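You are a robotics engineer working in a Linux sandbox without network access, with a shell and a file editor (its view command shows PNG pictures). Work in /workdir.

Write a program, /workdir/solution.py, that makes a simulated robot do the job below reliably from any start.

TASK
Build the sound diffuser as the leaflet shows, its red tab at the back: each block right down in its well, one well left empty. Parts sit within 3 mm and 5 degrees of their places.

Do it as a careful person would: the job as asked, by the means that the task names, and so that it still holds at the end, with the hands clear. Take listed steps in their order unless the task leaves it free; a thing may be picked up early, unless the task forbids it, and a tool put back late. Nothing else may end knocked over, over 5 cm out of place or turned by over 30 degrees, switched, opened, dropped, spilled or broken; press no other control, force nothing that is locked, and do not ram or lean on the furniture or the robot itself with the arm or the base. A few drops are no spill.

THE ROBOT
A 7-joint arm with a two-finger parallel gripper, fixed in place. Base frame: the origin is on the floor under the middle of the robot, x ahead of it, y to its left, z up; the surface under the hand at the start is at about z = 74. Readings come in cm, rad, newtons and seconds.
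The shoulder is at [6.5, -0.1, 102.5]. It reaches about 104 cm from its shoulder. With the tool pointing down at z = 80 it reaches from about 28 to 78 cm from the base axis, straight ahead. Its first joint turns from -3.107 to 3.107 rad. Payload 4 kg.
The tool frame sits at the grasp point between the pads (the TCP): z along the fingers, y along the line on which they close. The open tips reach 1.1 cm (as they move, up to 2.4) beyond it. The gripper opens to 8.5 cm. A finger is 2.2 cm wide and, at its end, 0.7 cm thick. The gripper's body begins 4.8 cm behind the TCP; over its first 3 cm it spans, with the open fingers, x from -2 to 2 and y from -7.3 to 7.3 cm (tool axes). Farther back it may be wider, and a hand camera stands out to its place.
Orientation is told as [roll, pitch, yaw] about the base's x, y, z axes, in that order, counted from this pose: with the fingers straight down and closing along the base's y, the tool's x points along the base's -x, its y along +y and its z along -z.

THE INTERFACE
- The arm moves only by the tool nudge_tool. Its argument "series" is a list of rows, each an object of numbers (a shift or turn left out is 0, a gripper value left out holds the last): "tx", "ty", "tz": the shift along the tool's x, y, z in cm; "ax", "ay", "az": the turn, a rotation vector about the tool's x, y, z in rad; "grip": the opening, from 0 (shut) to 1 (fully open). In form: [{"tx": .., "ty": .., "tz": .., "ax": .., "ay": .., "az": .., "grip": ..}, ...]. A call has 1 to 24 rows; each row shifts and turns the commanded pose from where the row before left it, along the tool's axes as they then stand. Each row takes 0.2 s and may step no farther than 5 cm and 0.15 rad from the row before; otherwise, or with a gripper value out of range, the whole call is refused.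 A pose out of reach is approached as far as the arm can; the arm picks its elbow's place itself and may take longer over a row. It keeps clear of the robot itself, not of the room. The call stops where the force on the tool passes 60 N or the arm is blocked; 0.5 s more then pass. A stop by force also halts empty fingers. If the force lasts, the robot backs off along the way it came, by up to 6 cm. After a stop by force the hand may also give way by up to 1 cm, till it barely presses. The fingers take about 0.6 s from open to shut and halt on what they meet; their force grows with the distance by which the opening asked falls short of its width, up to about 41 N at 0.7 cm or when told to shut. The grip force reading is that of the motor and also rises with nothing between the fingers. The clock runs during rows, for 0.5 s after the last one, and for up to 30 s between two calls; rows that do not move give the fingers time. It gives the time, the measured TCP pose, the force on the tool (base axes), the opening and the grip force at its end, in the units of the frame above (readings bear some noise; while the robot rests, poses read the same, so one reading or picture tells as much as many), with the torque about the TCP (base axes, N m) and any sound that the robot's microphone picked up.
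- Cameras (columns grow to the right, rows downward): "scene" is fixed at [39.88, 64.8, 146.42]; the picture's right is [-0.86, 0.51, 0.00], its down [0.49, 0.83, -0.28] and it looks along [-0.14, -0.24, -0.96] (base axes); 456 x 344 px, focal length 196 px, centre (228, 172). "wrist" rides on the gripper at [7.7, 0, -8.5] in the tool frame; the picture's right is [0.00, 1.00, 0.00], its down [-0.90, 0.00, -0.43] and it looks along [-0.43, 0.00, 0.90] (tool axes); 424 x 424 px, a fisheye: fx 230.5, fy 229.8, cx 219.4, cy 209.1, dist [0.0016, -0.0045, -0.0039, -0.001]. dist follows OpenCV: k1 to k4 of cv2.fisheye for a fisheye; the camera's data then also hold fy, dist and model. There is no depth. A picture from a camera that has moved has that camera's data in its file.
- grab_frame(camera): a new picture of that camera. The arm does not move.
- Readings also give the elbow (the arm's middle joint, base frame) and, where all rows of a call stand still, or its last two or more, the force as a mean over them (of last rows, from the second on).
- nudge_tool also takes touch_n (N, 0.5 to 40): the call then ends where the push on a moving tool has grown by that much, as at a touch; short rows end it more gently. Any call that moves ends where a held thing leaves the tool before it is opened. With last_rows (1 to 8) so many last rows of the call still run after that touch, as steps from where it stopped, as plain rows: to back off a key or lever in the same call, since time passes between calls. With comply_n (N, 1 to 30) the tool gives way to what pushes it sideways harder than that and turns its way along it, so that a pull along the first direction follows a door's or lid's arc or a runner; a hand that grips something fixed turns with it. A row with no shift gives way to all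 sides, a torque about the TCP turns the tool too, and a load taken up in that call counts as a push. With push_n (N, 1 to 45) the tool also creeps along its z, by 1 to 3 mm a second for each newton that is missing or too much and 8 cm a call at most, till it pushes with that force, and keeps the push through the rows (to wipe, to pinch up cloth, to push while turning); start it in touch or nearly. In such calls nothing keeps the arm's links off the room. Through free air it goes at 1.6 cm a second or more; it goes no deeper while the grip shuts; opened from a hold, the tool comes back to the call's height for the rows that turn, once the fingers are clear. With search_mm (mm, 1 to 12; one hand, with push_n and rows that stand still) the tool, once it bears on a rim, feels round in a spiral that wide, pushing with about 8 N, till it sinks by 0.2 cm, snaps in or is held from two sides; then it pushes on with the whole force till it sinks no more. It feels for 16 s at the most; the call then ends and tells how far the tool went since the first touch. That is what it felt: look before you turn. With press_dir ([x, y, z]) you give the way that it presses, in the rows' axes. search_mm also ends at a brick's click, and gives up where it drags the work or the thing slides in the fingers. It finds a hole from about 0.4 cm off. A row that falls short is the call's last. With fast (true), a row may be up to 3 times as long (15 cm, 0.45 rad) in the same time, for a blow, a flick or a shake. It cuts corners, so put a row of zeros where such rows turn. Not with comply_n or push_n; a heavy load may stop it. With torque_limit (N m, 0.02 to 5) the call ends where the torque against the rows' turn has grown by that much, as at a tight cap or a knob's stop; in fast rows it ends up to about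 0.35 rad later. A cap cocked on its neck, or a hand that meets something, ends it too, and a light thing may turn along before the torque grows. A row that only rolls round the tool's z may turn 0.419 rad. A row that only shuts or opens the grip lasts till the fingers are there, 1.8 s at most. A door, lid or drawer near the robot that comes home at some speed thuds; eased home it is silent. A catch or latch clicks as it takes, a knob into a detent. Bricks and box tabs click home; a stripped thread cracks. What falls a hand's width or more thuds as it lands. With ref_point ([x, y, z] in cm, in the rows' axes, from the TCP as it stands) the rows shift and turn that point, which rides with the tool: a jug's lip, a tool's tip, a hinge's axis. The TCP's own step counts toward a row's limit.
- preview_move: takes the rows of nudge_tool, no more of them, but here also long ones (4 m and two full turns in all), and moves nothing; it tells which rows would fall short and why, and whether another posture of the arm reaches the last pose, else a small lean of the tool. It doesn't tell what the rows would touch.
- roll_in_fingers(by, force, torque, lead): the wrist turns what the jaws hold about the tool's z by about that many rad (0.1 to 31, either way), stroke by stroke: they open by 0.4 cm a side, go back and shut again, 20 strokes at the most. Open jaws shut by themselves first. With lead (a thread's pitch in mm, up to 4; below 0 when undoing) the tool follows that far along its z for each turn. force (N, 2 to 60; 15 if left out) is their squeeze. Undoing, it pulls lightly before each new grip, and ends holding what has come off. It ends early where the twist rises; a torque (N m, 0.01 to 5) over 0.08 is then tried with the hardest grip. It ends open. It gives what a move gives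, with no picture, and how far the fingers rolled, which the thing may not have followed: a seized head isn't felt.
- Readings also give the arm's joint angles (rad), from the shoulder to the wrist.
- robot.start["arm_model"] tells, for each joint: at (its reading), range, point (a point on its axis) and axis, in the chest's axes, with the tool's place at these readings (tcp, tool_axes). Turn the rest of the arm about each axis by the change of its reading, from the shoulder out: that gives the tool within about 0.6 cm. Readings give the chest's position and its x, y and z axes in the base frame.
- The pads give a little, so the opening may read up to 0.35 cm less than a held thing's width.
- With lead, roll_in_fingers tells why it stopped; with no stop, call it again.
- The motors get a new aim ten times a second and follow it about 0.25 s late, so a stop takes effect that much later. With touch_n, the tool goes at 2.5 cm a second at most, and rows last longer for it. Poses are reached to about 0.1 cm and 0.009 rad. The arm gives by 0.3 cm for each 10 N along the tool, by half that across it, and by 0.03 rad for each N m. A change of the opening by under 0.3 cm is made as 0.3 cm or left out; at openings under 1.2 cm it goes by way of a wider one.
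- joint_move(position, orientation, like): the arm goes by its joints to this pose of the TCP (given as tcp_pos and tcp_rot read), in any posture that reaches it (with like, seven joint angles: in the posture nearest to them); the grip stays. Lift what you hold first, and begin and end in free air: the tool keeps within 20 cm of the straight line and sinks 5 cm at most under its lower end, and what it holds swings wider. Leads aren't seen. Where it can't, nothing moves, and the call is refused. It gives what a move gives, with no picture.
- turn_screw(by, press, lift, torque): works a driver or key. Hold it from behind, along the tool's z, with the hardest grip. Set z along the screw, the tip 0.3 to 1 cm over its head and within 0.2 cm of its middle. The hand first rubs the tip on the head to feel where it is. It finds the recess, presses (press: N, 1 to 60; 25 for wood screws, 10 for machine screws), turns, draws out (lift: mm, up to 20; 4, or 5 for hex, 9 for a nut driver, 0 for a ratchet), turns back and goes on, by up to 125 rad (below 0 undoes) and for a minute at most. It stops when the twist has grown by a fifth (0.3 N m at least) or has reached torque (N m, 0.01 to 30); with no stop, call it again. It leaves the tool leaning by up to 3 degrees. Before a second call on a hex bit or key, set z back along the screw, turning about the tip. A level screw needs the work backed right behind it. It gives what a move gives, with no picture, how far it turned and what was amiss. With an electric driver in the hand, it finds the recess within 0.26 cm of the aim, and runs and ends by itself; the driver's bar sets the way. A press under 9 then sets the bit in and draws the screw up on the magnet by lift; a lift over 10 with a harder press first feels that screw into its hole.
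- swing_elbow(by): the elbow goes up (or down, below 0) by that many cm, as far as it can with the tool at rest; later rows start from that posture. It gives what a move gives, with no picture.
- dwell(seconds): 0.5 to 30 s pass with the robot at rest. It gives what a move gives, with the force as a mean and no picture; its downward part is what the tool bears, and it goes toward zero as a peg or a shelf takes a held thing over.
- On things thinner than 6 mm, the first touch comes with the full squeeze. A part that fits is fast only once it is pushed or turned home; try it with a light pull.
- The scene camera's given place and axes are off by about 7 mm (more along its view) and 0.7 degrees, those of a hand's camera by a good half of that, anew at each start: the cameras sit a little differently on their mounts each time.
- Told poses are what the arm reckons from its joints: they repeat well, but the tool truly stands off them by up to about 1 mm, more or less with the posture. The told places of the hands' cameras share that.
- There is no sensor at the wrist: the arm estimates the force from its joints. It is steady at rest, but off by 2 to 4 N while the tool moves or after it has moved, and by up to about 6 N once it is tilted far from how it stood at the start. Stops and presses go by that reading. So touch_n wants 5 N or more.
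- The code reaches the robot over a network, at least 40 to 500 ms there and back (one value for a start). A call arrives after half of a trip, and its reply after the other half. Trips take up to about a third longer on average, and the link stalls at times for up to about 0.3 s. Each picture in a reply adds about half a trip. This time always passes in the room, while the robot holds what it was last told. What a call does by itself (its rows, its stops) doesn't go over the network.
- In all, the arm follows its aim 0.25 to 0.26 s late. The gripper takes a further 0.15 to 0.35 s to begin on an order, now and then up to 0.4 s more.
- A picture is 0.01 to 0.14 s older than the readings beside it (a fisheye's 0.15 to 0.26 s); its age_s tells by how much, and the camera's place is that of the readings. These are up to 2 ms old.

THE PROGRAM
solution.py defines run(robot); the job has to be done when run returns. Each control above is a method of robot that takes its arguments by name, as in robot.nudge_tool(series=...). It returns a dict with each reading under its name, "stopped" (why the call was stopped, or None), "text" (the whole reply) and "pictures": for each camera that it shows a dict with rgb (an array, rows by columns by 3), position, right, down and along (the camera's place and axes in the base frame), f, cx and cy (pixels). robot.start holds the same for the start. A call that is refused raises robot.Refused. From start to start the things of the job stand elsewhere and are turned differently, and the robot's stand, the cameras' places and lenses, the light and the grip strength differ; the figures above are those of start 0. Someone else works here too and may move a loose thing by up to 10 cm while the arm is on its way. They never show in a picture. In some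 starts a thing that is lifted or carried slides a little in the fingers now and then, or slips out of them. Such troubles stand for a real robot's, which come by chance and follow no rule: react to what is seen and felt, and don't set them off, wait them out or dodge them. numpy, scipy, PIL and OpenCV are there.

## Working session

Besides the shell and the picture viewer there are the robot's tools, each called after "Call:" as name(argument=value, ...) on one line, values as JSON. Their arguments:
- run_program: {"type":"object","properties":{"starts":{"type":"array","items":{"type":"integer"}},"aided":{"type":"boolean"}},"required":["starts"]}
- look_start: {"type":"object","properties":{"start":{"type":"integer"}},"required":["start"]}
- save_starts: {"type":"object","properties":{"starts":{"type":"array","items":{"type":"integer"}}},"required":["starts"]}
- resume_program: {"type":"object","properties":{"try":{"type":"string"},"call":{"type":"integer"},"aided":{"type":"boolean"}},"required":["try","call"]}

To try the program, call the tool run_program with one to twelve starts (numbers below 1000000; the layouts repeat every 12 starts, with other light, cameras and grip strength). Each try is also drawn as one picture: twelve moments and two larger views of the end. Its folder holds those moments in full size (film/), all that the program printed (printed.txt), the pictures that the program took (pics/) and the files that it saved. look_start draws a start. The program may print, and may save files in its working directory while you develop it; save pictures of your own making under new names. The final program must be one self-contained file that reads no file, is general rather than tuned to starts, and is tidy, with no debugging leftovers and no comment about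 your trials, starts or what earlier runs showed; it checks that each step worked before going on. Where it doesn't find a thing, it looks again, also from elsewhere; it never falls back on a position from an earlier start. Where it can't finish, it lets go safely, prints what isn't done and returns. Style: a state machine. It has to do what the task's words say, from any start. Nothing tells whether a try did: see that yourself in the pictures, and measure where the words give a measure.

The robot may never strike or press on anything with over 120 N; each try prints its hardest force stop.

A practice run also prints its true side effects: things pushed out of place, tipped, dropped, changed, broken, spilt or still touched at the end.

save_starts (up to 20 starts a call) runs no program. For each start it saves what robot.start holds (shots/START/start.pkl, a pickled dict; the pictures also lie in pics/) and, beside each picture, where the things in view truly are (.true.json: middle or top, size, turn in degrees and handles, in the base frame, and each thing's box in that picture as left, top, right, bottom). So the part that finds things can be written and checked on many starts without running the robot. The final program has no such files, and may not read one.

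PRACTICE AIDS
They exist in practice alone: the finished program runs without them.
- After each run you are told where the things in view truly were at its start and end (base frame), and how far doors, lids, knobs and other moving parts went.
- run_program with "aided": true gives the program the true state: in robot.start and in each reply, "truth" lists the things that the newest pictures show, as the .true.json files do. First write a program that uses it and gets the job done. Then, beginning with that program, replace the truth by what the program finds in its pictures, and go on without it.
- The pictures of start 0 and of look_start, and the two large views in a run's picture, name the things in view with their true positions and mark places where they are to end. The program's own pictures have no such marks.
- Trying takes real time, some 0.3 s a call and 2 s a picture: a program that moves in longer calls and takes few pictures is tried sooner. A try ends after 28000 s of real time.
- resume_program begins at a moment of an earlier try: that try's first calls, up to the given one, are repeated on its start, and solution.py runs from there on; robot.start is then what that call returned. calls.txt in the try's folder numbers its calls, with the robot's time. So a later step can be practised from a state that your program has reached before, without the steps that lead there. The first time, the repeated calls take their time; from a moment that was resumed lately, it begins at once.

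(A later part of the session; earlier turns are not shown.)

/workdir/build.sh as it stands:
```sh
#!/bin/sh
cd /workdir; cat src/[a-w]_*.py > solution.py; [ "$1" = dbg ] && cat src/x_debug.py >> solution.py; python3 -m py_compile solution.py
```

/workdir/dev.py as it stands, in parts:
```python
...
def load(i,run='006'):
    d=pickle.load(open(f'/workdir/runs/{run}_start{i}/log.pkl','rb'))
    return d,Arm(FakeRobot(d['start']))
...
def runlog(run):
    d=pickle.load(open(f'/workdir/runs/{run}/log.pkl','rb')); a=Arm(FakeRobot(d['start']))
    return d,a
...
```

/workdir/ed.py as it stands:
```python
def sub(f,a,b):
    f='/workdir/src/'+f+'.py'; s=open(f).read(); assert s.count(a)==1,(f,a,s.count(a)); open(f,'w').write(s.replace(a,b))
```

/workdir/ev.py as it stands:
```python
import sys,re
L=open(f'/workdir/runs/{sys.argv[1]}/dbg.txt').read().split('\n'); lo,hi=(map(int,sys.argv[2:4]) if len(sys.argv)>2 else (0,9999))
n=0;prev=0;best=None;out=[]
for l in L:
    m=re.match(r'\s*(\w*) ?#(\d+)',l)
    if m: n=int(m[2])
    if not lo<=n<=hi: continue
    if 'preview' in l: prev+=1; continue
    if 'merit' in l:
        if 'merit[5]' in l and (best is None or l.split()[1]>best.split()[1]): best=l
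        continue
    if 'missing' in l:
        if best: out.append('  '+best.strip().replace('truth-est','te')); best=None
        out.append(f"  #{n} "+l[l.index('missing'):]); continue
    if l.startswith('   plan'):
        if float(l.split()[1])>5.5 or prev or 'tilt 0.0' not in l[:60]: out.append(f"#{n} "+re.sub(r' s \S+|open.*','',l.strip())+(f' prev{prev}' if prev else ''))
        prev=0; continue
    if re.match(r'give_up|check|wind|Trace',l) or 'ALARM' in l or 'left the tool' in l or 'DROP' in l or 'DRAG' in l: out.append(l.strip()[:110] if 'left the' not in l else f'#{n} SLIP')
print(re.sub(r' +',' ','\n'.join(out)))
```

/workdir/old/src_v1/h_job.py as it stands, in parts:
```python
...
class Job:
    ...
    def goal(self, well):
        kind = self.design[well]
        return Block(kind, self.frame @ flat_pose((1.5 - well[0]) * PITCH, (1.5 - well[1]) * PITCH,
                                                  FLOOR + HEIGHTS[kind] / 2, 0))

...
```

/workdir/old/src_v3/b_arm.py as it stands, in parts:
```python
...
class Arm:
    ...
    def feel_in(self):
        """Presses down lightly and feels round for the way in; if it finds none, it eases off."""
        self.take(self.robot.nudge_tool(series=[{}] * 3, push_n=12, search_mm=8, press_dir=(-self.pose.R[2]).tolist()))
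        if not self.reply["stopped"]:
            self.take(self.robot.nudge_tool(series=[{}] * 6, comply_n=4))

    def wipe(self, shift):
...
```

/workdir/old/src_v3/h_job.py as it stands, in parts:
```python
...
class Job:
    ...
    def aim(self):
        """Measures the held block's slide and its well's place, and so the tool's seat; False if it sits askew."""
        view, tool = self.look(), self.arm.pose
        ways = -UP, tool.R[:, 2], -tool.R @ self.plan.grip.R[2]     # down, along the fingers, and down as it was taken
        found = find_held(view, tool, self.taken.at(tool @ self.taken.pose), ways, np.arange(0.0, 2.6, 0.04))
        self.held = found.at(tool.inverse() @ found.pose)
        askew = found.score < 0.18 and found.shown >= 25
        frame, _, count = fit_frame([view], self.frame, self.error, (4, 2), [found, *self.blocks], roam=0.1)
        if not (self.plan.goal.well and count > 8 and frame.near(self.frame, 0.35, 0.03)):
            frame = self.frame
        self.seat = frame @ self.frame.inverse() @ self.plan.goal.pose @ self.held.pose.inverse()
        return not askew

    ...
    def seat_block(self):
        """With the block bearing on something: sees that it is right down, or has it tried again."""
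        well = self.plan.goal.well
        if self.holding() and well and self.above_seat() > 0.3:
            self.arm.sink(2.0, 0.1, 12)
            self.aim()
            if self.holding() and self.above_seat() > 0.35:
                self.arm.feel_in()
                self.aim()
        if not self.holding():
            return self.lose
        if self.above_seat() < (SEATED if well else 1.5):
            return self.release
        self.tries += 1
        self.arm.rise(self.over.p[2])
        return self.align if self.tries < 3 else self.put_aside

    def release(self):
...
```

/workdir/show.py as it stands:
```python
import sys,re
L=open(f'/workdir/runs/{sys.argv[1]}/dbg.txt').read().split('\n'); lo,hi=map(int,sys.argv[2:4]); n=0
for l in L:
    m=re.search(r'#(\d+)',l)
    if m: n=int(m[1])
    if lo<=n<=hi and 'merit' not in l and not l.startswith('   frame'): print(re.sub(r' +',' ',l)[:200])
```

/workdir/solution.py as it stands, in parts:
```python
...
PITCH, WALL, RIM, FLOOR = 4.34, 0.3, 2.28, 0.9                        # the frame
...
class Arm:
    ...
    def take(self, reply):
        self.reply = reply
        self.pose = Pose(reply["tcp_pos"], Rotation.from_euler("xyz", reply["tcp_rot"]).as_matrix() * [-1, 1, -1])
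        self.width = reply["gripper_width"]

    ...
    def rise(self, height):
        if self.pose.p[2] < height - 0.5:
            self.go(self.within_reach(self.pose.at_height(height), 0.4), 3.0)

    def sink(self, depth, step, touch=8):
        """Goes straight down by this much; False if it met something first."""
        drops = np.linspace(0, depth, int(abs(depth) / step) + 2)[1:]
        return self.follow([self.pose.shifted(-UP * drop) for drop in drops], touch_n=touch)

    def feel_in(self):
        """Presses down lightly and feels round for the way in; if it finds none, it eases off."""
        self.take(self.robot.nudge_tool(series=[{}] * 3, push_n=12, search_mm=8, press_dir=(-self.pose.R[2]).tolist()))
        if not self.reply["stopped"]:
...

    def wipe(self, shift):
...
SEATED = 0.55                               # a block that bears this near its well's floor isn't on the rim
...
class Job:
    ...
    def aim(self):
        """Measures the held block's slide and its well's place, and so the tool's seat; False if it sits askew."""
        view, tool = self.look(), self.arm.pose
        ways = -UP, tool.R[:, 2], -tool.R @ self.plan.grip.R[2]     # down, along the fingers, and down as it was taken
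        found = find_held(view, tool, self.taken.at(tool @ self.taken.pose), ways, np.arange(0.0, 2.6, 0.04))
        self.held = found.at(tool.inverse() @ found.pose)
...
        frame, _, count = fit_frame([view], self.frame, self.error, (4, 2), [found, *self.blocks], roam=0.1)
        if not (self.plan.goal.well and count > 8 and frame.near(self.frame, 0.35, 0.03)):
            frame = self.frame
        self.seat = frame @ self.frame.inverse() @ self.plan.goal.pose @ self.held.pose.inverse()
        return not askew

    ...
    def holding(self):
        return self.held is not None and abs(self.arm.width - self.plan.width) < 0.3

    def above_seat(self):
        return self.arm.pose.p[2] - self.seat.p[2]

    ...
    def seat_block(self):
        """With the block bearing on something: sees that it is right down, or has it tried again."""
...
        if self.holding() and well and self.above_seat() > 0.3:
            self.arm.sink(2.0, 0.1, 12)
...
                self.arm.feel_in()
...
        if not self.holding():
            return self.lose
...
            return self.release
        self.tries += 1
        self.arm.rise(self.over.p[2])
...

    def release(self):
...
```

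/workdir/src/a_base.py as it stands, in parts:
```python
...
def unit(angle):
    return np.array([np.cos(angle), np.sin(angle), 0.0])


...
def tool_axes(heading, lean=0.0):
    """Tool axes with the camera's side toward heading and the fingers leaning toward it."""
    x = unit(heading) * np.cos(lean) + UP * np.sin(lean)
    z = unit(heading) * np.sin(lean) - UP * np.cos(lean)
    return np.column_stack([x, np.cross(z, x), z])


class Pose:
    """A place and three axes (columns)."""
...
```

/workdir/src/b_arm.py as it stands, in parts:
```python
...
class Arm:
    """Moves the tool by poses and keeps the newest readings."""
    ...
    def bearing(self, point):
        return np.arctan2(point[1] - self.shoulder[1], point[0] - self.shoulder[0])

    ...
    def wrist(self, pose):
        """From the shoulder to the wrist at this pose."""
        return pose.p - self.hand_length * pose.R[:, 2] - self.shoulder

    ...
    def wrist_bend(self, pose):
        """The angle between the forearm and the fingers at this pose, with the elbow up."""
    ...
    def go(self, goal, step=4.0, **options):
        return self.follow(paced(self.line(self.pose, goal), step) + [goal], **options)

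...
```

Call:
resume_program(try="017_start23", call=280, aided=true)

```text
start 23: the program ran to its end; ended at 580 s after 6 calls; force stops 0; side effects: none; picture: runs/018_start23/film.png
truly, at the start (base frame, cm): diffuser block middle [61.6, 37.2, 78.1], turned 73.0 degrees; diffuser block middle [43.8, 38.4, 75.7], turned -58.0 degrees; diffuser block middle [70.8, 38.5, 79.3], turned 18.0 degrees; diffuser block middle [50.7, 34.8, 76.9], turned -26.0 degrees; diffuser block middle [34.7, 43.6, 76.9], turned 174.0 degrees; diffuser block middle [66.0, 31.0, 79.3], turned -155.0 degrees; diffuser block middle [58.3, 29.2, 78.1], turned -103.0 degrees; diffuser block middle [51.1, 67.6, 79.3], turned -137.0 degrees; diffuser block middle [43.4, 27.1, 75.7], turned -41.0 degrees; diffuser block middle [36.2, 61.3, 78.1], turned -50.0 degrees; diffuser block middle [29.3, 38.9, 75.7], turned -156.0 degrees; diffuser block middle [24.7, 47.5, 75.7], turned 62.0 degrees; diffuser block middle [31.8, 50.6, 78.1], turned -63.0 degrees; diffuser block middle [51.9, 21.9, 76.9], turned -108.0 degrees; diffuser block middle [43.9, 64.0, 79.3], turned -37.0 degrees; blown valve middle [27.1, 58.2, 79.4], turned -45.0 degrees
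truly, at the end (base frame, cm): diffuser block middle [60.9, 46.7, 79.0], turned 135.0 degrees; diffuser block middle [45.6, 49.8, 76.6], turned -136.0 degrees; diffuser block middle [70.8, 38.5, 79.3], turned 18.0 degrees; diffuser block middle [63.9, 49.7, 77.8], turned -45.0 degrees; diffuser block middle [51.7, 43.6, 77.8], turned 135.0 degrees; diffuser block middle [66.0, 31.0, 79.3], turned -155.0 degrees; diffuser block middle [54.8, 58.9, 79.0], turned -45.0 degrees; diffuser block middle [51.1, 67.6, 79.3], turned -137.0 degrees; diffuser block middle [51.7, 49.8, 76.6], turned -45.0 degrees; diffuser block middle [48.6, 46.8, 79.0], turned -135.0 degrees; diffuser block middle [57.7, 43.6, 76.6], turned 135.0 degrees; diffuser block middle [57.8, 55.9, 76.6], turned 45.0 degrees; diffuser block middle [54.7, 46.6, 79.0], turned -135.0 degrees; diffuser block middle [51.7, 55.9, 77.8], turned -45.0 degrees; diffuser block middle [43.9, 64.0, 79.3], turned -37.0 degrees; diffuser frame middle [55.9, 50.9, 75.1], turned -45.0 degrees
start 553.5 [54.51, 58.71, 83.85] [0.1, -0.3, -0.7] 3.82 stopped in row 15: the force on the tool changed by as much 
press 554.9 [54.52, 58.73, 83.85] [-4.2, -5.7, 11.0] 3.82 None
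up 556.2 [54.51, 58.72, 83.03] [0.0, -1.3, -2.2] 3.82 None
search 574.1 [54.77, 58.66, 82.66] [-4.4, 2.5, 6.7] 3.82 None
reset 576.1 [54.75, 58.67, 82.66] [-1.1, -1.4, -0.1] 3.82 stopped in row 6: the force on the tool changed by as much a
open 577.9 [54.75, 58.67, 82.65] [-1.0, -0.9, -0.7] 4.9 None
rise 3.5 579.7 [54.74, 58.64, 86.13] [0.2, -0.3, -1.8] 4.9 None
```

```bash
cd /workdir; cp -r src old/src_v3; python3 - <<'E'
from ed import sub
sub('b_arm','''            self.take(self.robot.nudge_tool(series=[{}] * 6, comply_n=4))
''','''            self.sink(1.0, 0.1, 5)          # a touch sets the arm's aim back to where the tool is
''')
sub('h_job','''askew = found.score < 0.18 and found.shown >= 25''','''askew = found.score < 0.38 and found.shown >= 24''')
sub('h_job','''        well = self.plan.goal.well
        if self.holding() and well and self.above_seat() > 0.3:
            self.arm.sink(2.0, 0.1, 12)
            self.aim()
            if self.holding() and self.above_seat() > 0.35:
                self.arm.feel_in()
                self.aim()
        if not self.holding():
            return self.lose
        if self.above_seat() < (SEATED if well else 1.5):
            return self.release
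        self.tries += 1
        self.arm.rise(self.over.p[2])
        return self.align if self.tries < 3 else self.put_aside
''','''        well, square = self.plan.goal.well, True
        if self.holding() and well and self.above_seat() > 0.3:
            self.arm.sink(2.0, 0.1, 12)
            square = self.above_seat() < 0.3 or self.aim()
            if self.holding() and square and 0.35 < self.above_seat() < RIM - FLOOR + 0.8:
                self.arm.feel_in()
                square = self.above_seat() < 0.3 or self.aim()
        if not self.holding():
            return self.lose
        if square and self.above_seat() < (SEATED if well else 1.5):
            return self.release
        self.tries += 1
        self.arm.rise(self.over.p[2])
        return self.align if square and self.tries < 3 else self.put_aside
''')
E
./build.sh; python3 ev.py 017_start13 | cut -c1-170 | head -60; python3 ev.py 017_start22 | cut -c1-170
```

```text
 #6 missing [] calm False
#94 plan 9.3 cream [-11.22 36.5 1.7 ] tilt 0.0 -> (0, 1) leans [35. 35.] swivel [-0.9 -0.1] 
#104 SLIP
 #105 missing ['cream'] calm True
 merit[5] 0.80 cream [4.6 3.05 3.87] tilt 0.6 s 0.82/158 col 0.58 te [-0.02 -0.05 0.02] tilt 0
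 #127 missing [] calm True
#138 plan 7.6 cream [4.6 3.05 3.87] tilt 0.7 -> cream [ 9. 21. 1.7] tilt 0.0 leans [ 0. -0.] swivel [-0.2 -0. ] 
#147 SLIP
 #148 missing ['cream'] calm True
 merit[5] 0.86 cream [6.44 6.03 3.25] tilt 34.8 s 0.86/153 col 0.75 te [-0.01 0.05 -0.07] tilt 36
 #170 missing [] calm True
#181 plan 11.0 cream [6.44 6.03 3.25] tilt 34.8 -> cream [11. 15. 1.7] tilt 0.0 leans [-10. 25.] swivel [1.4 1.6] 
give_up_grip #218 cpu 77 real 485
 #218 missing [] calm True
#263 plan 2.1 orange [-15.9 8.27 2.9 ] tilt 0.0 -> (1, 0) leans [5. 5.] swivel [1.2 1.4] prev2
#288 plan 2.2 orange [-24.55 -14.69 2.9 ] tilt 0.0 -> (0, 3) leans [0. 0.] swivel [0.3 1.6] prev2
#358 plan 2.2 teal [-6.12 17.9 4.1 ] tilt 0.0 -> (3, 1) leans [0. 0.] swivel [0.7 1.4] prev12
 #377 missing [] calm False
#409 SLIP
 #410 missing ['teal'] calm True
 merit[5] 0.83 teal [-21.88 4.35 1.9 ] tilt 90.0 s 0.83/140 col 0.90 te [ 0.01 -0.04 -0.11] tilt 90
 #432 missing [] calm True
#443 plan 2.3 teal [-3.7 17.45 4.1 ] tilt 0.0 -> (3, 1) leans [5. 5.] swivel [-0. 1.4] prev1
#471 plan 13.9 teal [-21.88 4.35 1.9 ] tilt 90.0 -> teal [-16. 4. 4.1] tilt 0.0 leans [-30. 60.] swivel [0.1 0.8] prev4
#498 SLIP
 #499 missing ['teal'] calm True
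 merit[5] 0.87 teal [-15.05 12.62 1.9 ] tilt 90.0 s 0.87/236 col 0.94 te [ 0.04 -0.01 -0.11] tilt 90
 #521 missing [] calm True
#532 plan 11.4 teal [-15.05 12.62 1.9 ] tilt 90.0 -> (0, 0) leans [ 60. -30.] swivel [ 0.9 -1.7] 
ALARM teal [6.51 6.51 5. ] tilt 0.0 s 0.25/38 (0, 0) truth-est [ 0.58 -0.45 0.09] tilt 44
 #582 missing ['teal'] calm False
 merit[5] 0.82 teal [6.62 5.73 5.1 ] tilt 43.3 s 0.82/220 col 0.83 te [-0.05 0.03 -0.02] tilt 44
 #605 missing [] calm False
#616 plan 9.1 teal [6.62 5.73 5.1 ] tilt 43.3 -> teal [-6. 16. 4.1] tilt 0.0 leans [-18. 25.] swivel [-1.7 0. ] 
#658 plan 1.6 brown [ 8.54 -14.03 5.3 ] tilt 0.0 -> (0, 2) leans [5. 5.] swivel [-0.5 -0.1] prev4
#682 plan 1.6 brown [ -5.47 -21.58 5.3 ] tilt 0.0 -> (3, 3) leans [0. 0.] swivel [0.2 0. ] prev4
#706 plan 1.7 brown [ 3.08 13.71 5.3 ] tilt 0.0 -> (2, 0) leans [5. 5.] swivel [-0.5 -0.2] prev4
check #747 cpu 120 real 1384
 #747 missing [] calm False
wind_up #770 cpu 120 real 1405
 #3 missing [] calm False
#161 SLIP
 #162 missing ['orange'] calm False
 merit[5] 0.70 orange [ -6.91 -16.04 1.9 ] tilt 90.0 s 0.70/139 col 0.83 te [0.05 0.02 0.01] tilt 90
 #184 missing [] calm False
#195 plan 1.7 orange [ -6.91 -16.04 1.9 ] tilt 90.0 -> orange [ -4.79 -13.91 1.9 ] tilt 90.0 leans [0. 0.] swivel [-0.8 -0.8] 
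DRAGGING
give_up_grip #202 cpu 44 real 436
 #202 missing ['orange'] calm False
 merit[5] 0.77 orange [ -4.8 -14.08 1.9 ] tilt 90.0 s 0.77/158 col 0.89 te [0.04 0.04 0.01] tilt 90
 #225 missing [] calm False
#236 plan 14.7 orange [ -4.8 -14.08 1.9 ] tilt 90.0 -> orange [-16. -6. 2.9] tilt 0.0 leans [-30. 60.] swivel [ 1. -0.8] 
#277 plan 1.8 teal [-12.3 15.55 4.1 ] tilt 0.0 -> (2, 2) leans [5. 5.] swivel [-0.4 -0.3] prev2
#345 plan 2.4 teal [-11.91 -21.33 4.1 ] tilt 0.0 -> (3, 1) leans [5. 5.] swivel [ 0.4 -2. ] prev3
#368 plan 1.6 brown [ -2.69 -19.69 5.3 ] tilt 0.0 -> (3, 3) leans [0. 0.] swivel [ 0.4 -0.3] prev2
#394 plan 1.7 brown [ 0.4 13.16 5.3 ] tilt 0.0 -> (2, 0) leans [5. 5.] swivel [-0.8 -0.5] prev6
#418 plan 1.8 brown [ 11.75 -14.28 5.3 ] tilt 0.0 -> (0, 2) leans [5. 5.] swivel [-0.9 -0.3] prev4
#440 plan 3.4 brown [ 7.73 18.78 5.3 ] tilt 0.0 -> (1, 1) leans [15. 15.] swivel [-0.9 -0.4] prev2
check #461 cpu 63 real 869
 #461 missing [] calm False
wind_up #484 cpu 63 real 889
```

```bash
cd /workdir; cat src/g_plan.py
```

```text
# ---------------------------------------------------------------- room for the hand
CLEAR = 1.8                                 # a carried block passes this high over things
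ABOVE_BLOCKS = 12.5                         # the fingers pass this high, wherever a block may have come to stand
FRAME_BOXES = (HALF, RIM), (HALF + 1.6, 0.9)                    # half width and height: the frame, and its cleats


class Room:
    """Distances to the bench, the frame, given blocks, and other things (each taken as a column)."""

    CELL, SIZE, HIGH = 0.5, 60.0, 40.0

    def __init__(self, frame, cloud, outline):
        self.frame, self.table = frame, frame.p[2]
        self.heights = np.zeros((int(2 * self.SIZE / self.CELL),) * 2, np.float32)
        np.maximum.at(self.heights, self.cells(cloud), cloud[:, 2])
        free = np.arange(0, self.HIGH, self.CELL) >= self.heights[..., None]
        free[0, 0, 0] = False
        self.field = ndimage.distance_transform_edt(free, self.CELL).astype(np.float32)
        self.inland = ndimage.distance_transform_edt(self.footprint(outline), self.CELL)

    def cells(self, local):
        index = np.clip(np.round((local[..., :2] + self.SIZE) / self.CELL).astype(int), 0, len(self.heights) - 1)
        return index[..., 0], index[..., 1]

    def footprint(self, local):
        corners = cv2.convexHull(np.column_stack(self.cells(local)[::-1]).astype(np.int32))
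        return cv2.fillConvexPoly(np.zeros_like(self.heights), corners, 1.0)

    def to_edge(self, points):
        """How far it is to the bench's edge."""
        return self.inland[self.cells(self.frame.into(points))]

    def to_frame(self, points):
        """How far it is to the frame, along the level."""
        return box_distance(abs(self.frame.into(points)[..., :2]) - HALF)

    def gaps(self, points, blocks):
        """Each point's distance to the nearest thing, as far as it is under 4 cm."""
        local = self.frame.into(points)
        index = (local + [self.SIZE, self.SIZE, 0]).T / self.CELL
        gaps = ndimage.map_coordinates(self.field, index, order=1, mode="nearest")
        gaps = np.minimum(np.minimum(gaps - 0.4, local[:, 2]), 4.0)
        low = local[:, 2] < RIM + 4
        for half, height in FRAME_BOXES:
            gaps[low] = np.minimum(gaps[low], box_distance(np.c_[abs(local[low, :2]) - half, local[low, 2] - height]))
        x, y, z = points.T
        for block in blocks:
            reach, middle = abs(block.pose.R) @ block.half + 3, block.pose.p
            near = (abs(x - middle[0]) < reach[0]) & (abs(y - middle[1]) < reach[1]) & (z < middle[2] + reach[2])
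            if near.any():
                gaps[near] = np.minimum(gaps[near], block.distance(points[near]))
        return gaps

    def hand_gap(self, tool, width, shut, blocks):
        points, extra = hand_points(round(width, 1), round(shut, 1))
        return (self.gaps(tool.out(points), blocks) - extra).min()

    def skyline(self, blocks):
        """The heights of all things over the bench, each made a little wider."""
        heights = np.maximum(self.heights, self.footprint(FRAME_CORNERS) * RIM)
        for block in blocks:
            heights = np.maximum(heights, self.footprint(self.frame.into(block.corners)) * (block.top - self.table))
        return cv2.dilate(heights, cv2.getStructuringElement(cv2.MORPH_ELLIPSE, (7, 7)))

    def lift(self, skyline, points):
        """How far the points have to rise to be over the skyline."""
        local = self.frame.into(points)
        return (skyline[self.cells(local)] - local[..., 2]).max(-1)

    def to_things(self, points, blocks):
        """How far it is to the nearest thing in the skyline, along the level."""
        return ndimage.distance_transform_edt(self.skyline(blocks) < 0.5, self.CELL)[self.cells(self.frame.into(points))]

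    def spots(self, block, blocks, least_move=0.0, count=6):
        """Free places on the bench for a block, with their costs: roomy, near, and away from the edge is cheap."""
        points = self.frame.out(level_grid(*BENCH_AREA, 1.0, 0.0)).reshape(-1, 3)
        room, inland, apart = self.to_things(points, blocks), self.to_edge(points), self.to_frame(points)
        far = np.linalg.norm((points - block.pose.p)[:, :2], axis=1)
        costs = 4 * np.exp(-room / 3) + 9 * np.exp(-inland / 7) + 0.02 * far + 0.03 * apart
        costs[(room < 1.8) | (inland < 5) | (apart < 5) | (far < least_move)] = np.inf
        spots = []
        while len(spots) < count and np.isfinite(costs.min()):
            spots.append((costs.min(), points[costs.argmin()]))
            costs[np.linalg.norm(points - spots[-1][1], axis=1) < 6] = np.inf
        return spots


# ---------------------------------------------------------------- choosing grips and ways
Plan = namedtuple("Plan", "cost block grip opening width goal there")
COST = attrgetter("cost")
LIKE_TURNS = [R for R in CUBE_TURNS if abs(R[2, 2]) == 1]       # turns that leave a block as it is
PAD = level_grid((-1.0, -3.6), (1.1, 0.0), 0.25, 0.0).reshape(-1, 3)[:, [0, 2, 1]]
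LET_GO = 1.1                                # the fingers open by this much to let a block go
STEEPEST = np.radians(63)


def holds(block):
    """Ways to take a block: what the pads' purchase costs, the tool's pose in the block's axes, and the width."""
    for stance in CUBE_TURNS:
        rising, half = block.pose.R[2] @ stance, block.half @ abs(stance)
        if rising[2] < 0.5 or abs(rising[1]) > 0.72 or half[1] > 3:
            continue
        places = (0.0,) if half[0] < 2.5 else (1.7 - half[0], 0.0, half[0] - 1.7)
        for along, lean, deeper in product(places, np.radians(np.arange(-60, 61, 5)), (1.4, 0.7, 0.35, 0.0, -0.5)):
            R = tool_axes(0.0, lean)
            tip = Pose([along, 0, half[2] - 1.7] + R[:, 2] * (deeper - 1.1 * abs(np.sin(lean))), R)
            area = np.all(abs(tip.out(PAD)) < half, 1).sum() / 16
            if area > 1.5:
                yield 20 / area ** 2, Pose(0 * UP, stance) @ tip.shifted(-R[:, 2] * tip_reach(2 * half[1])), 2 * half[1]


def way_in(grip):
    """The pose from which the open fingers slide down onto a block, along their pads."""
    back = UP - grip.R[:, 1] * grip.R[2, 1]
    return grip.shifted(3.5 * back / np.linalg.norm(back))


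def worry(gap, least):
    """What a tight gap costs a plan."""
    return 6 * np.exp(-gap / 0.25) + 1.2 * np.exp(-gap / 1.2) if gap > least else np.inf


def lean_cost(downward):
    lean = np.arccos(min(1.0, downward))
    return (lean / 0.44) ** 2 if lean < STEEPEST else np.inf


def hump(heights):
    """The lowest course over these heights that rises a step early, sinks a step late and has no dip."""
    heights = ndimage.maximum_filter1d(heights, 3)
    return np.minimum(np.maximum.accumulate(heights), np.maximum.accumulate(heights[::-1])[::-1])


class Planner:
    def __init__(self, arm, room):
        self.arm, self.room = arm, room

    def strain(self, tool):
        """What the arm's posture costs at this pose and above it; infinite where the arm can't."""
        slack, swivel = self.arm.slack(tool.shifted(UP * 4)), abs(self.arm.swivel(tool))
        if min(slack, self.arm.slack(tool)) < 0.6 or swivel > 2.75 or np.linalg.norm(self.arm.wrist(tool)[:2]) < 24:
            return np.inf
        raised = tool.shifted(UP * 12)
        if max(map(self.arm.wrist_bend, (tool, raised))) > 1.98:
            return np.inf
        high = np.exp(-max(0.0, self.arm.slack(raised)) / 1.5)
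        return lean_cost(-tool.R[2, 2]) + 1.5 * np.exp(-slack) + 1.5 * high + 0.06 * swivel ** 3 - 0.5 * tool.R[2, 0]

    def pick(self, block, grip, width, others):
        """What the hand's nearness to things costs at this grip, and the best opening to come down with."""
        poses = [grip] if block.upright else [grip, way_in(grip), way_in(grip).shifted(UP * 3)]
        options = []
        for play in (0.45, 0.7, 1.1):
            points, extra = hand_points(round(width + 2 * play, 1), round(width, 1))
            gap = min(self.room.hand_gap(pose, width + 2 * play, width, others) for pose in poses)
            own = min(block.distance(pose.out(points[extra > 0])).min() for pose in poses)
            options.append((worry(gap, 0.05) + worry(min(play, own + 0.3), 0.4), width + 2 * play))
            if gap <= 0.05:
                break
        return min(options)

    def places(self, plan, goals, others):
        """The plan, finished in each way in which its grip can set the block at one of the goals."""
        hold = plan.block.pose.inverse() @ plan.grip
        for (extra, goal), like in product(goals, LIKE_TURNS):
            goal = Block(goal.kind, Pose(goal.pose.p, goal.pose.R @ like), goal.well)
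            there = goal.pose @ hold
            cost = self.strain(there) if abs(there.R[2, 1]) < 0.1 and there.R[2, 2] < 0 else np.inf
            if np.isfinite(cost):
                cost += 0.5 * worry(self.room.hand_gap(there, plan.width + LET_GO, plan.width, others), 0.1)
            if np.isfinite(cost):
                cost += extra + 0.02 * np.linalg.norm(goal.pose.p - plan.block.pose.p)
                yield plan._replace(cost=plan.cost + cost, goal=goal, there=there)

    def sketches(self, block, goals):
        """Unfinished plans for the grips that the arm can make, each with the least that it may cost in the end."""
        ups = np.unique(np.round([goal.pose.R[2] @ like for _, goal in goals for like in LIKE_TURNS]), axis=0)
        for cost, hold, width in holds(block):
            least = min((lean_cost(-up @ hold.R[:, 2]) for up in ups if abs(up @ hold.R[:, 1]) < 0.1), default=np.inf)
            cost += self.strain(block.pose @ hold) if np.isfinite(least) else np.inf
            if np.isfinite(cost):
                yield cost + least + 1.0, Plan(cost, block, block.pose @ hold, None, width, None, None)

    def plans(self, errands, blocks, effort=500):
        """Plans for errands (a block, and its goals with their extra costs), the cheapest first."""
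        rough, ready = [], []
        for block, goals in errands:
            others = [other for other in blocks if other is not block]
            goals = [(extra, goal) for extra, goal in goals if is_open(goal, others)]
            if goals and is_open(block, others):
                rough += [(bound, plan, goals, others) for bound, plan in self.sketches(block, goals)]
        for bound, plan, goals, others in sorted(rough, key=lambda sketch: sketch[0]):
            while ready and ready[0].cost <= bound:
                yield ready.pop(0)
            cost, opening = self.pick(plan.block, plan.grip, plan.width, others)
            if np.isfinite(cost) and not (ready and bound + cost > ready[0].cost + 1.6):
                ready += self.places(plan._replace(cost=plan.cost + cost, opening=opening), goals, others)
                ready.sort(key=COST)
                effort -= 1
            if effort <= 0:
                break
        yield from ready

    def drag_shift(self, block, others):
        """The free level shift that brings a block the most into the open and toward the arm; None if none does."""
        body = skin(block.corners, 1.0)
        body = body[body[:, 2] > self.room.table + 1.0]
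        least = min(0.3, self.room.gaps(body, others).min()) - 0.3
        is_free = lambda shift: self.room.gaps(body + shift, others).min() > least
        shifts = np.array([0 * UP] + [shift for heading in np.arange(16) * np.pi / 8
                                      for shift in takewhile(is_free, np.outer(np.arange(1, 9), unit(heading)))])
        places = block.pose.p + shifts
        costs = 3 * np.exp(-self.room.to_things(body + shifts[:, None], others) / 2).mean(1)
        costs += 9 * np.exp(-self.room.to_edge(places) / 7) + 0.1 * np.linalg.norm(places - self.arm.shoulder, axis=1)
        return shifts[costs.argmin()] if costs.min() < costs[0] - 0.15 else None

    def drags(self, block, others):
        """Plans to draw a block into the open with the shut fingers on its top, the cheapest first."""
        shift, spot, plans = self.drag_shift(block, others), block.face(UP).mean(0), []
        if shift is None:
            return plans
        points, extra = hand_points(0.0, 0.0)
        for swivel, lean in product(np.arange(-6, 7) * 0.4, np.radians(np.arange(-45, 46, 7.5))):
            R = tool_axes(self.arm.bearing(spot) + swivel, lean)
            touch = Pose(spot - R @ [-1.1 * np.sign(lean), 0, tip_reach(0.0)], R)
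            poses = [touch.shifted(shift * share) for share in (0.0, 0.5, 1.0)]
            cost = max(map(self.strain, poses))
            if np.isfinite(cost) and block.distance(touch.out(points[extra > 0])).min() > 0.2:
                cost += worry(min(self.room.hand_gap(pose, 0.0, 0.0, others) for pose in poses), 0.1)
                plans.append(Plan(cost, block, touch, 0.0, 0.0, block.at(block.pose.shifted(shift)), poses[-1]))
        return sorted((plan for plan in plans if np.isfinite(plan.cost)), key=COST)

    def cleared(self, pose, blocks, least=ABOVE_BLOCKS):
        """The pose, raised till the empty hand is well over everything."""
        points, extra = hand_points(FULL_OPEN, SIDE)
        skyline = np.maximum(self.room.skyline(blocks) + 1.0, least)
        return pose.shifted(UP * max(0.0, self.room.lift(skyline, pose.out(points) - np.outer(extra, UP))))

    def hover(self, grip, blocks):
        return self.arm.within_reach(self.cleared(way_in(grip), blocks), 0.4)

    def flight(self, start, goal, blocks):
        """The empty hand's way as three legs: up, across over everything, and down."""
        points, _ = hand_points(FULL_OPEN, SIDE)
        skyline, line = np.maximum(self.room.skyline(blocks), ABOVE_BLOCKS), self.arm.line(start, goal)
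        heights = hump([pose.p[2] + max(0.0, self.room.lift(skyline, pose.out(points)) + 2.5) for pose in line])
        across = [self.arm.within_reach(pose.at_height(height), 0.4) for pose, height in zip(line, heights)]
        return [start, across[0]], across, [across[-1], goal]

    def haul(self, start, goal, load, width, blocks):
        """A load's way as two legs: up, and across to over the goal, as low and as far from the bench's edge as may be."""
        skyline, line = self.room.skyline(blocks), self.arm.line(start, goal, 30)
        hand, extra = hand_points(round(width, 1), round(width, 1))
        points = np.array([np.vstack([pose.out(hand) + np.outer(0.8 - extra, UP), pose.out(skin(load.corners, 1.0))])
                           for pose in line])
        loads = [load.at(pose @ load.pose) for pose in line]
        middles, bottoms = np.array([b.pose.p for b in loads]), np.array([b.bottom for b in loads]) - self.room.table
        level, share = np.array([pose.p[2] for pose in line]), np.linspace(0, 1, len(line))
        best = np.inf, None
        for x, y in product(np.arange(-9, 10, 3), repeat=2):
            bow = np.outer(4 * share * (1 - share), [x, y, 0])
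            steps = np.linalg.norm(np.gradient((middles + bow)[:, :2], axis=0), axis=1)
            heights = level + self.room.lift(skyline, points + bow[:, None]) + CLEAR
            heights = hump([max(heights[0], level[0]), *heights[1:]])
            run = np.cumsum(steps)
            heights = (heights - abs(run[:, None] - run)).max(1)
            fall = bottoms + heights - level
            harm = 0.1 + 0.02 * fall + 3 * np.exp(-self.room.to_edge(middles + bow) / (1 + 0.6 * fall))
            harm += 0.15 * (self.room.to_frame(middles + bow) < 1)
            risk = harm @ (steps + 0.7 * abs(np.gradient(heights))) + 0.4 * harm[0] * fall[0]
            poses = [pose.shifted(shift).at_height(height) for pose, shift, height in zip(line, bow, heights)]
            if risk < best[0]:
                best = min(best, (risk + 50 * (min(map(self.arm.slack, poses)) < 0.3), poses), key=lambda way: way[0])
        across = [self.arm.within_reach(pose, 0.2) for pose in best[1]]
        return [start, across[0]], across


def is_open(block, others):
    """Whether nothing is in the block's way straight up."""
    return not any(block.at(block.pose.shifted(UP * rise)).overlaps(other, 0.5)
                   for other in others if other.distance(block.pose.p) < 9 for rise in (0.0, 1.5, 3.5, 6.0))
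```

```bash
cd /workdir; grep -h preview runs/017_start22/dbg.txt | cut -c1-200 | sed -n '1,8p'; echo; grep -h preview runs/017_start13/dbg.txt | cut -c1-200 | sed -n '1,6p'; grep -c "_Spy\|dbg" solution.py; wc -l solution.py; grep -m3 "" runs/017_start22/calls.txt | cut -c1-300
```

```text
    #275 preview would fall short: row 15, 16, 17 (row 15: joint 6, 7 at its end (1 is at the shoulder); short by 0.5 cm and 0.052 rad; another posture of the arm reaches the last pose)
    #277 preview would fall short: row 15, 16, 17 (row 15: joint 6, 7 at its end (1 is at the shoulder); short by 0.8 cm and 0.07 rad; another posture of the arm reaches the last pose)
    #341 preview would fall short: row 15, 16, 17 (row 15: joint 6, 7 at its end (1 is at the shoulder); short by 2.6 cm and 0.122 rad; another posture of the arm reaches the last pose)
    #343 preview would fall short: row 15, 16, 17 (row 15: joint 6, 7 at its end (1 is at the shoulder); short by 2.5 cm and 0.122 rad; another posture of the arm reaches the last pose)
    #345 preview would fall short: row 15, 16, 17 (row 15: joint 6, 7 at its end (1 is at the shoulder); short by 2.6 cm and 0.14 rad; another posture of the arm reaches the last pose)
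    #367 preview would fall short: row 6, 7, 8, 9, 10, 11 (row 6: joint 7 at its end (1 is at the shoulder); short by 3.0 cm and 0.209 rad; another posture of the arm reaches the last pos
    #368 preview would fall short: row 6, 7, 8 (row 6: joint 7 at its end (1 is at the shoulder); short by 3.0 cm and 0.209 rad; another posture of the arm reaches the last pose)
    #389 preview would fall short: row 6, 7, 8, 9, 10 (row 6: joint 7 at its end (1 is at the shoulder); short by 3.0 cm and 0.209 rad; another posture of the arm reaches the last pose)

    #262 preview would fall short: row 6 (row 6: the arm would meet the robot's body; short by 0.3 cm and 0.052 rad; another posture of the arm reaches the last pose)
    #263 preview would fall short: row 6 (row 6: the arm would meet the robot's body; short by 0.3 cm and 0.052 rad; another posture of the arm reaches the last pose)
    #286 preview would fall short: row 14, 15, 16, 17 (row 14: joint 7 at its end (1 is at the shoulder); short by 2.7 cm and 0.122 rad; another posture of the arm reaches the last pose)
    #288 preview would fall short: row 14, 15, 16, 17 (row 14: joint 6, 7 at its end (1 is at the shoulder); short by 2.7 cm and 0.122 rad; another posture of the arm reaches the last pos
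    #347 preview would fall short: row 4, 5, 6, 7, 8, 9, 10, 11 (row 4: the arm would meet the robot's body; short by 1.2 cm and 0.087 rad; another posture of the arm reaches the last pos
    #348 preview would fall short: row 4, 5, 6, 7, 8 (row 4: the arm would meet the robot's body; short by 1.2 cm and 0.087 rad; another posture of the arm reaches the last pose)
0
1750 solution.py
1 1.4 s nudge_tool
2 7.5 s nudge_tool
3 7.6 s grab_frame
```

```bash
cd /workdir; python3 show.py 017_start22 236 275 | cut -c1-130 | tail -32; python3 - <<'E'
import pickle,glob,numpy as np
for i in range(12,24):
    d=pickle.load(open(f'/workdir/runs/017_start{i}/log.pkl','rb'))['start']; print(d['joint angles'])
print(d['arm_model']['range'], list(d.keys()))
E
```

```text
 above seat [-0.07 0.04 -0.19]
release #252 cpu 57 real 527
 #253 nudge n=3 t=457.0 p=[20.55, 36.85, 79.27] F=[0.7, 2.0, -1.5] w=4.88 
 #254 nudge n=6 t=458.8 p=[20.54, 36.87, 82.82] F=[1.7, 0.8, -3.5] w=4.88 
 #255 nudge n=15 t=464.0 p=[20.74, 44.06, 101.23] F=[-0.4, -2.1, -0.8] w=4.88 
 #257 swing n=0 t=466.7 p=[20.72, 44.06, 101.25] F=[1.0, 0.6, -1.1] w=4.88 out of reach, approached as far as the arm can: row 1
choose #257 cpu 57 real 534
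 plan 1.8 orange [-16. -6. 2.9] tilt 0.0 s 0.82/27 -> (0, 3) leans [5. 5.] swivel [-0.8 -0.2] open 6.0
approach #258 cpu 57 real 535
 #259 nudge n=3 t=468.5 p=[20.74, 44.06, 101.23] F=[0.9, 0.7, -1.1] w=5.96 
 #260 nudge n=11 t=471.3 p=[22.73, 37.64, 88.82] F=[1.7, -0.2, -0.1] w=5.96 
 refit#261 orange [-16.06 -5.89 2.9 ] tilt 0.0 s 0.83/41 moved [-0.12 0.03 0. ] 
grasp #261 cpu 57 real 539
 #262 nudge n=9 t=474.9 p=[22.53, 37.65, 82.58] F=[0.3, -1.5, 0.4] w=5.96 
 #263 nudge n=11 t=477.7 p=[22.67, 37.72, 79.08] F=[0.6, -0.9, -1.0] w=5.96 
 #264 nudge n=3 t=479.5 p=[22.67, 37.73, 79.11] F=[0.3, -0.7, -0.8] w=3.81 
 held#265 s 0.85/23 moved [0. 0. 0.] truth-est [-0.05 0.04 -0.03] tilt 180
carry #265 cpu 58 real 545
 #266 nudge n=18 t=484.1 p=[39.01, 53.12, 83.14] F=[0.3, -0.8, -0.8] w=3.81 
align #266 cpu 58 real 550
 held#267 s 0.83/23 moved [-0. 0. 0.04] truth-est [ 0.04 0.04 -0.03] tilt 180
 #268 nudge n=3 t=485.4 p=[39.04, 53.2, 83.12] F=[1.1, -0.5, -1.0] w=3.81 
 #269 nudge n=21 t=490.0 p=[39.04, 53.15, 80.02] F=[1.0, -0.8, 0.8] w=3.81 stopped in row 20: TOUCH
seat_block #269 cpu 58 real 557
 above seat [-0.06 -0.05 -0.03]
release #269 cpu 58 real 557
 #270 nudge n=3 t=491.6 p=[39.04, 53.15, 80.02] F=[0.6, -0.9, 0.3] w=4.88 
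 #271 nudge n=6 t=493.4 p=[39.06, 53.11, 83.54] F=[0.7, -0.2, -1.9] w=4.88 
 #272 nudge n=14 t=496.8 p=[20.73, 44.07, 101.28] F=[1.0, 0.9, -1.8] w=4.88 
 #274 swing n=0 t=498.7 p=[20.75, 44.08, 101.29] F=[0.2, 0.0, -0.6] w=4.88 out of reach, approached as far as the arm can: row 1
choose #274 cpu 58 real 563
 #275 preview would fall short: row 15, 16, 17 (row 15: joint 6, 7 at its end (1 is at the shoulder); short by 0.5 cm and 0.052 ra
[1.452, 0.471, -0.021, 1.424, 0.009, 1.246, 1.67]
[1.255, 0.449, 0.01, 1.396, -0.005, 1.295, 1.897]
[0.953, 0.339, 0.016, 1.433, -0.005, 1.37, 2.204]
[0.853, 0.265, -0.031, 1.491, 0.007, 1.384, 2.258]
[1.477, 0.326, 0.089, 1.398, -0.03, 1.417, 1.754]
[1.424, 0.344, -0.009, 1.461, 0.003, 1.337, 1.709]
[-0.419, 0.618, -0.942, 1.388, 0.499, 1.384, 2.616]
[1.326, 0.274, -0.733, 1.569, 0.187, 1.37, 1.063]
[1.143, 0.274, -0.005, 1.607, 0.002, 1.258, 1.993]
[0.51, 0.459, -0.185, 1.272, 0.082, 1.417, 2.454]
[-0.176, 0.279, -0.775, 1.737, 0.208, 1.21, 2.489]
[1.065, 0.354, 0.002, 1.361, -0.002, 1.424, 2.077]
[[-3.05433, 3.05433], [-2.19911, 2.19911], [-3.05433, 3.05433], [0.03491, 2.53073], [-3.05433, 3.05433], [-2.04204, 2.04204], [-3.05433, 3.05433]] ['stopped', 'text', 'time_s', 'tcp_pos', 'tcp_rot', 'contact_force', 'ft_torque', 'gripper_width', 'gripper_force', 'joint angles', 'elbow', 'chest position', 'chest axes', 'truth', 'pictures', 'arm_model']
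```

```bash
cd /workdir; cat > solution.py <<'E'
import numpy as np
def run(robot):
    def say(t,r): print(t,r['time_s'],r['tcp_pos'],r['tcp_rot'],r['joint angles'],r['elbow'],str(r['stopped'])[:80]); return r
    r=say('start',robot.start)
    b=np.arctan2(r['tcp_pos'][1],r['tcp_pos'][0]-6.5)
    p=list(r['tcp_pos']); p[2]=107
    r=say('jm',robot.joint_move(position=p,orientation=r['tcp_rot'],like=[b,.4,0,1.4,0,1.4,0]))
    print(r['text'][-200:])
    r=say('jm',robot.joint_move(position=p,orientation=r['tcp_rot'],like=[b,.4,0,1.4,0,1.4,0]))
    r=say('row',robot.nudge_tool(series=[{'tz':1}]))
E
```

```text
(no output)
```

Call:
resume_program(try="017_start22", call=274, aided=true)

```text
start 22: the program crashed; ended at 499 s after 1 calls; force stops 0; side effects: none; picture: runs/019_start22/film.png
truly, at the start (base frame, cm): diffuser block middle [32.7, 35.7, 78.1], turned 19.0 degrees; diffuser block middle [24.9, 36.6, 75.7], turned -143.0 degrees; diffuser block middle [48.3, 51.5, 79.3], turned 91.0 degrees; diffuser block middle [20.7, 44.0, 76.9], turned -44.0 degrees; diffuser block middle [14.1, 48.5, 76.9], turned 155.0 degrees; diffuser block middle [41.5, 38.0, 79.3], turned 141.0 degrees; diffuser block middle [36.6, 29.8, 78.1], turned 158.0 degrees; diffuser block middle [22.1, 72.0, 79.3], turned -62.0 degrees; diffuser block middle [14.7, 38.3, 75.7], turned -32.0 degrees; diffuser block middle [10.4, 65.2, 78.1], turned -131.0 degrees; diffuser block middle [9.4, 44.4, 75.7], turned -46.0 degrees; diffuser block middle [-5.0, 55.1, 75.7], turned -110.0 degrees; diffuser block middle [10.2, 55.6, 78.1], turned -30.0 degrees; diffuser block middle [27.4, 29.8, 76.9], turned -156.0 degrees; diffuser block middle [20.9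, 62.8, 79.3], turned 33.0 degrees; pencil microphone middle [38.4, 20.7, 76.2], turned 45.0 degrees
truly, at the end (base frame, cm): diffuser block middle [32.0, 35.3, 78.1], turned 9.0 degrees; diffuser block middle [33.0, 47.1, 76.6], turned 135.0 degrees; diffuser block middle [48.3, 51.5, 79.3], turned 91.0 degrees; diffuser block middle [39.1, 53.2, 77.8], turned -45.0 degrees; diffuser block middle [26.9, 59.3, 77.8], turned 135.0 degrees; diffuser block middle [41.9, 37.4, 79.3], turned 161.0 degrees; diffuser block middle [36.6, 29.8, 78.1], turned 158.0 degrees; diffuser block middle [22.1, 72.0, 79.3], turned -62.0 degrees; diffuser block middle [20.7, 53.2, 76.6], turned -45.0 degrees; diffuser block middle [10.4, 65.2, 78.1], turned -131.0 degrees; diffuser block middle [26.9, 53.2, 76.6], turned -45.0 degrees; diffuser block middle [33.0, 59.3, 76.6], turned 135.0 degrees; diffuser block middle [10.2, 55.6, 78.1], turned -30.0 degrees; diffuser block middle [26.9, 47.0, 77.8], turned -135.0 degrees; diffuser block middle [20.9, 62.8, 79.3], turned 33.0 degrees; diffuser frame middle [31.1, 54.3, 75.1], turned -45.0 degrees
start 498.7 [20.75, 44.1, 101.29] [-0.005, 0.382, -2.363] [1.148, 0.211, -0.286, 1.819, -2.761, -0.838, 2.286] [10.08, 7.71, 143.7] None
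Traceback (most recent call last):
  File "solution.py", line 7, in run
    r=say('jm',robot.joint_move(position=p,orientation=r['tcp_rot'],like=[b,.4,0,1.4,0,1.4,0]))
               ~~~~~~~~~~~~~~~~^^^^^^^^^^^^^^^^^^^^^^^^^^^^^^^^^^^^^^^^^^^^^^^^^^^^^^^^^^^^^^^
Refused: it found no way there; nothing moved
```

```bash
cd /workdir; ./build.sh
```

```text
(no output)
```

```bash
cd /workdir; cat src/a_base.py src/b_arm.py > solution.py; cat >> solution.py <<'E'
def run(robot):
    def say(t,r): print(t,r['time_s'],r['tcp_pos'],r['joint angles'],r['elbow'],str(r['stopped'])[:80]); return r
    a=Arm.__new__(Arm); a.robot=robot; a.take(say('start',robot.start)); a.shoulder=np.array([6.5,0,102.5]); a.upper,a.fore,a.hand_length=UFH
    home=a.pose
    a.rise(107)
    b=a.bearing(a.pose.p)
    for lean,r,z in ((0.95,56,115),(1.1,58,118),(1.2,62,120)):
        pose=Pose(np.r_[a.shoulder[:2],z]+r*unit(b),tool_axes(b,lean))
        print('bend',a.wrist_bend(pose),a.wrist(pose))
        try:
            a.take(say('jm',robot.joint_move(position=pose.p.tolist(),orientation=Rotation.from_matrix(pose.R*[-1,1,-1]).as_euler('xyz').tolist(),like=[b,.4,0,1.4,0,.3,0]))); break
        except robot.Refused as e: print(e)
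    print(a.go(home)); say('home',a.reply)
E
python3 - <<'E'
from dev import *
d,a=runlog('017_start22'); s=open('solution.py').read().replace('UFH',repr((float(a.upper),float(a.fore),float(a.hand_length)))); open('solution.py','w').write(s); print(a.upper,a.fore,a.hand_length)
E
```

```text
42.07438175422188 31.444063032629863 30.920042043955878
```

Call:
resume_program(try="017_start22", call=274, aided=true)

```text
start 22: the program ran to its end; ended at 512 s after 3 calls; force stops 0; side effects: none; picture: runs/020_start22/film.png
truly, at the start (base frame, cm): diffuser block middle [32.7, 35.7, 78.1], turned 19.0 degrees; diffuser block middle [24.9, 36.6, 75.7], turned -143.0 degrees; diffuser block middle [48.3, 51.5, 79.3], turned 91.0 degrees; diffuser block middle [20.7, 44.0, 76.9], turned -44.0 degrees; diffuser block middle [14.1, 48.5, 76.9], turned 155.0 degrees; diffuser block middle [41.5, 38.0, 79.3], turned 141.0 degrees; diffuser block middle [36.6, 29.8, 78.1], turned 158.0 degrees; diffuser block middle [22.1, 72.0, 79.3], turned -62.0 degrees; diffuser block middle [14.7, 38.3, 75.7], turned -32.0 degrees; diffuser block middle [10.4, 65.2, 78.1], turned -131.0 degrees; diffuser block middle [9.4, 44.4, 75.7], turned -46.0 degrees; diffuser block middle [-5.0, 55.1, 75.7], turned -110.0 degrees; diffuser block middle [10.2, 55.6, 78.1], turned -30.0 degrees; diffuser block middle [27.4, 29.8, 76.9], turned -156.0 degrees; diffuser block middle [20.9, 62.8, 79.3], turned 33.0 degrees; pencil microphone middle [38.4, 20.7, 76.2], turned 45.0 degrees
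truly, at the end (base frame, cm): diffuser block middle [32.0, 35.3, 78.1], turned 9.0 degrees; diffuser block middle [33.0, 47.1, 76.6], turned 135.0 degrees; diffuser block middle [48.3, 51.5, 79.3], turned 91.0 degrees; diffuser block middle [39.1, 53.2, 77.8], turned -45.0 degrees; diffuser block middle [26.9, 59.3, 77.8], turned 135.0 degrees; diffuser block middle [41.9, 37.4, 79.3], turned 161.0 degrees; diffuser block middle [36.6, 29.8, 78.1], turned 158.0 degrees; diffuser block middle [22.1, 72.0, 79.3], turned -62.0 degrees; diffuser block middle [20.7, 53.2, 76.6], turned -45.0 degrees; diffuser block middle [10.4, 65.2, 78.1], turned -131.0 degrees; diffuser block middle [26.9, 53.2, 76.6], turned -45.0 degrees; diffuser block middle [33.0, 59.3, 76.6], turned 135.0 degrees; diffuser block middle [10.2, 55.6, 78.1], turned -30.0 degrees; diffuser block middle [26.9, 47.0, 77.8], turned -135.0 degrees; diffuser block middle [20.9, 62.8, 79.3], turned 33.0 degrees; diffuser frame middle [31.1, 54.3, 75.1], turned -45.0 degrees
start 498.7 [20.75, 44.1, 101.29] [1.148, 0.211, -0.286, 1.819, -2.761, -0.838, 2.286] [10.08, 7.71, 143.7] None
bend 0.24439658881190904 [ 9.47525193 29.35796611 30.48566558]
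jm 509.3 [23.73, 53.32, 115.06] [0.869, 0.056, -0.389, 1.89, 0.052, 0.25, -0.035] [7.8, 1.3, 144.49] None
True
home 511.7 [20.66, 44.06, 101.21] [1.127, 0.213, -0.311, 1.822, 0.384, 0.836, -0.86] [10.21, 7.6, 143.69] None
```

```bash
cd /workdir; ./build.sh
```

```text
(no output)
```

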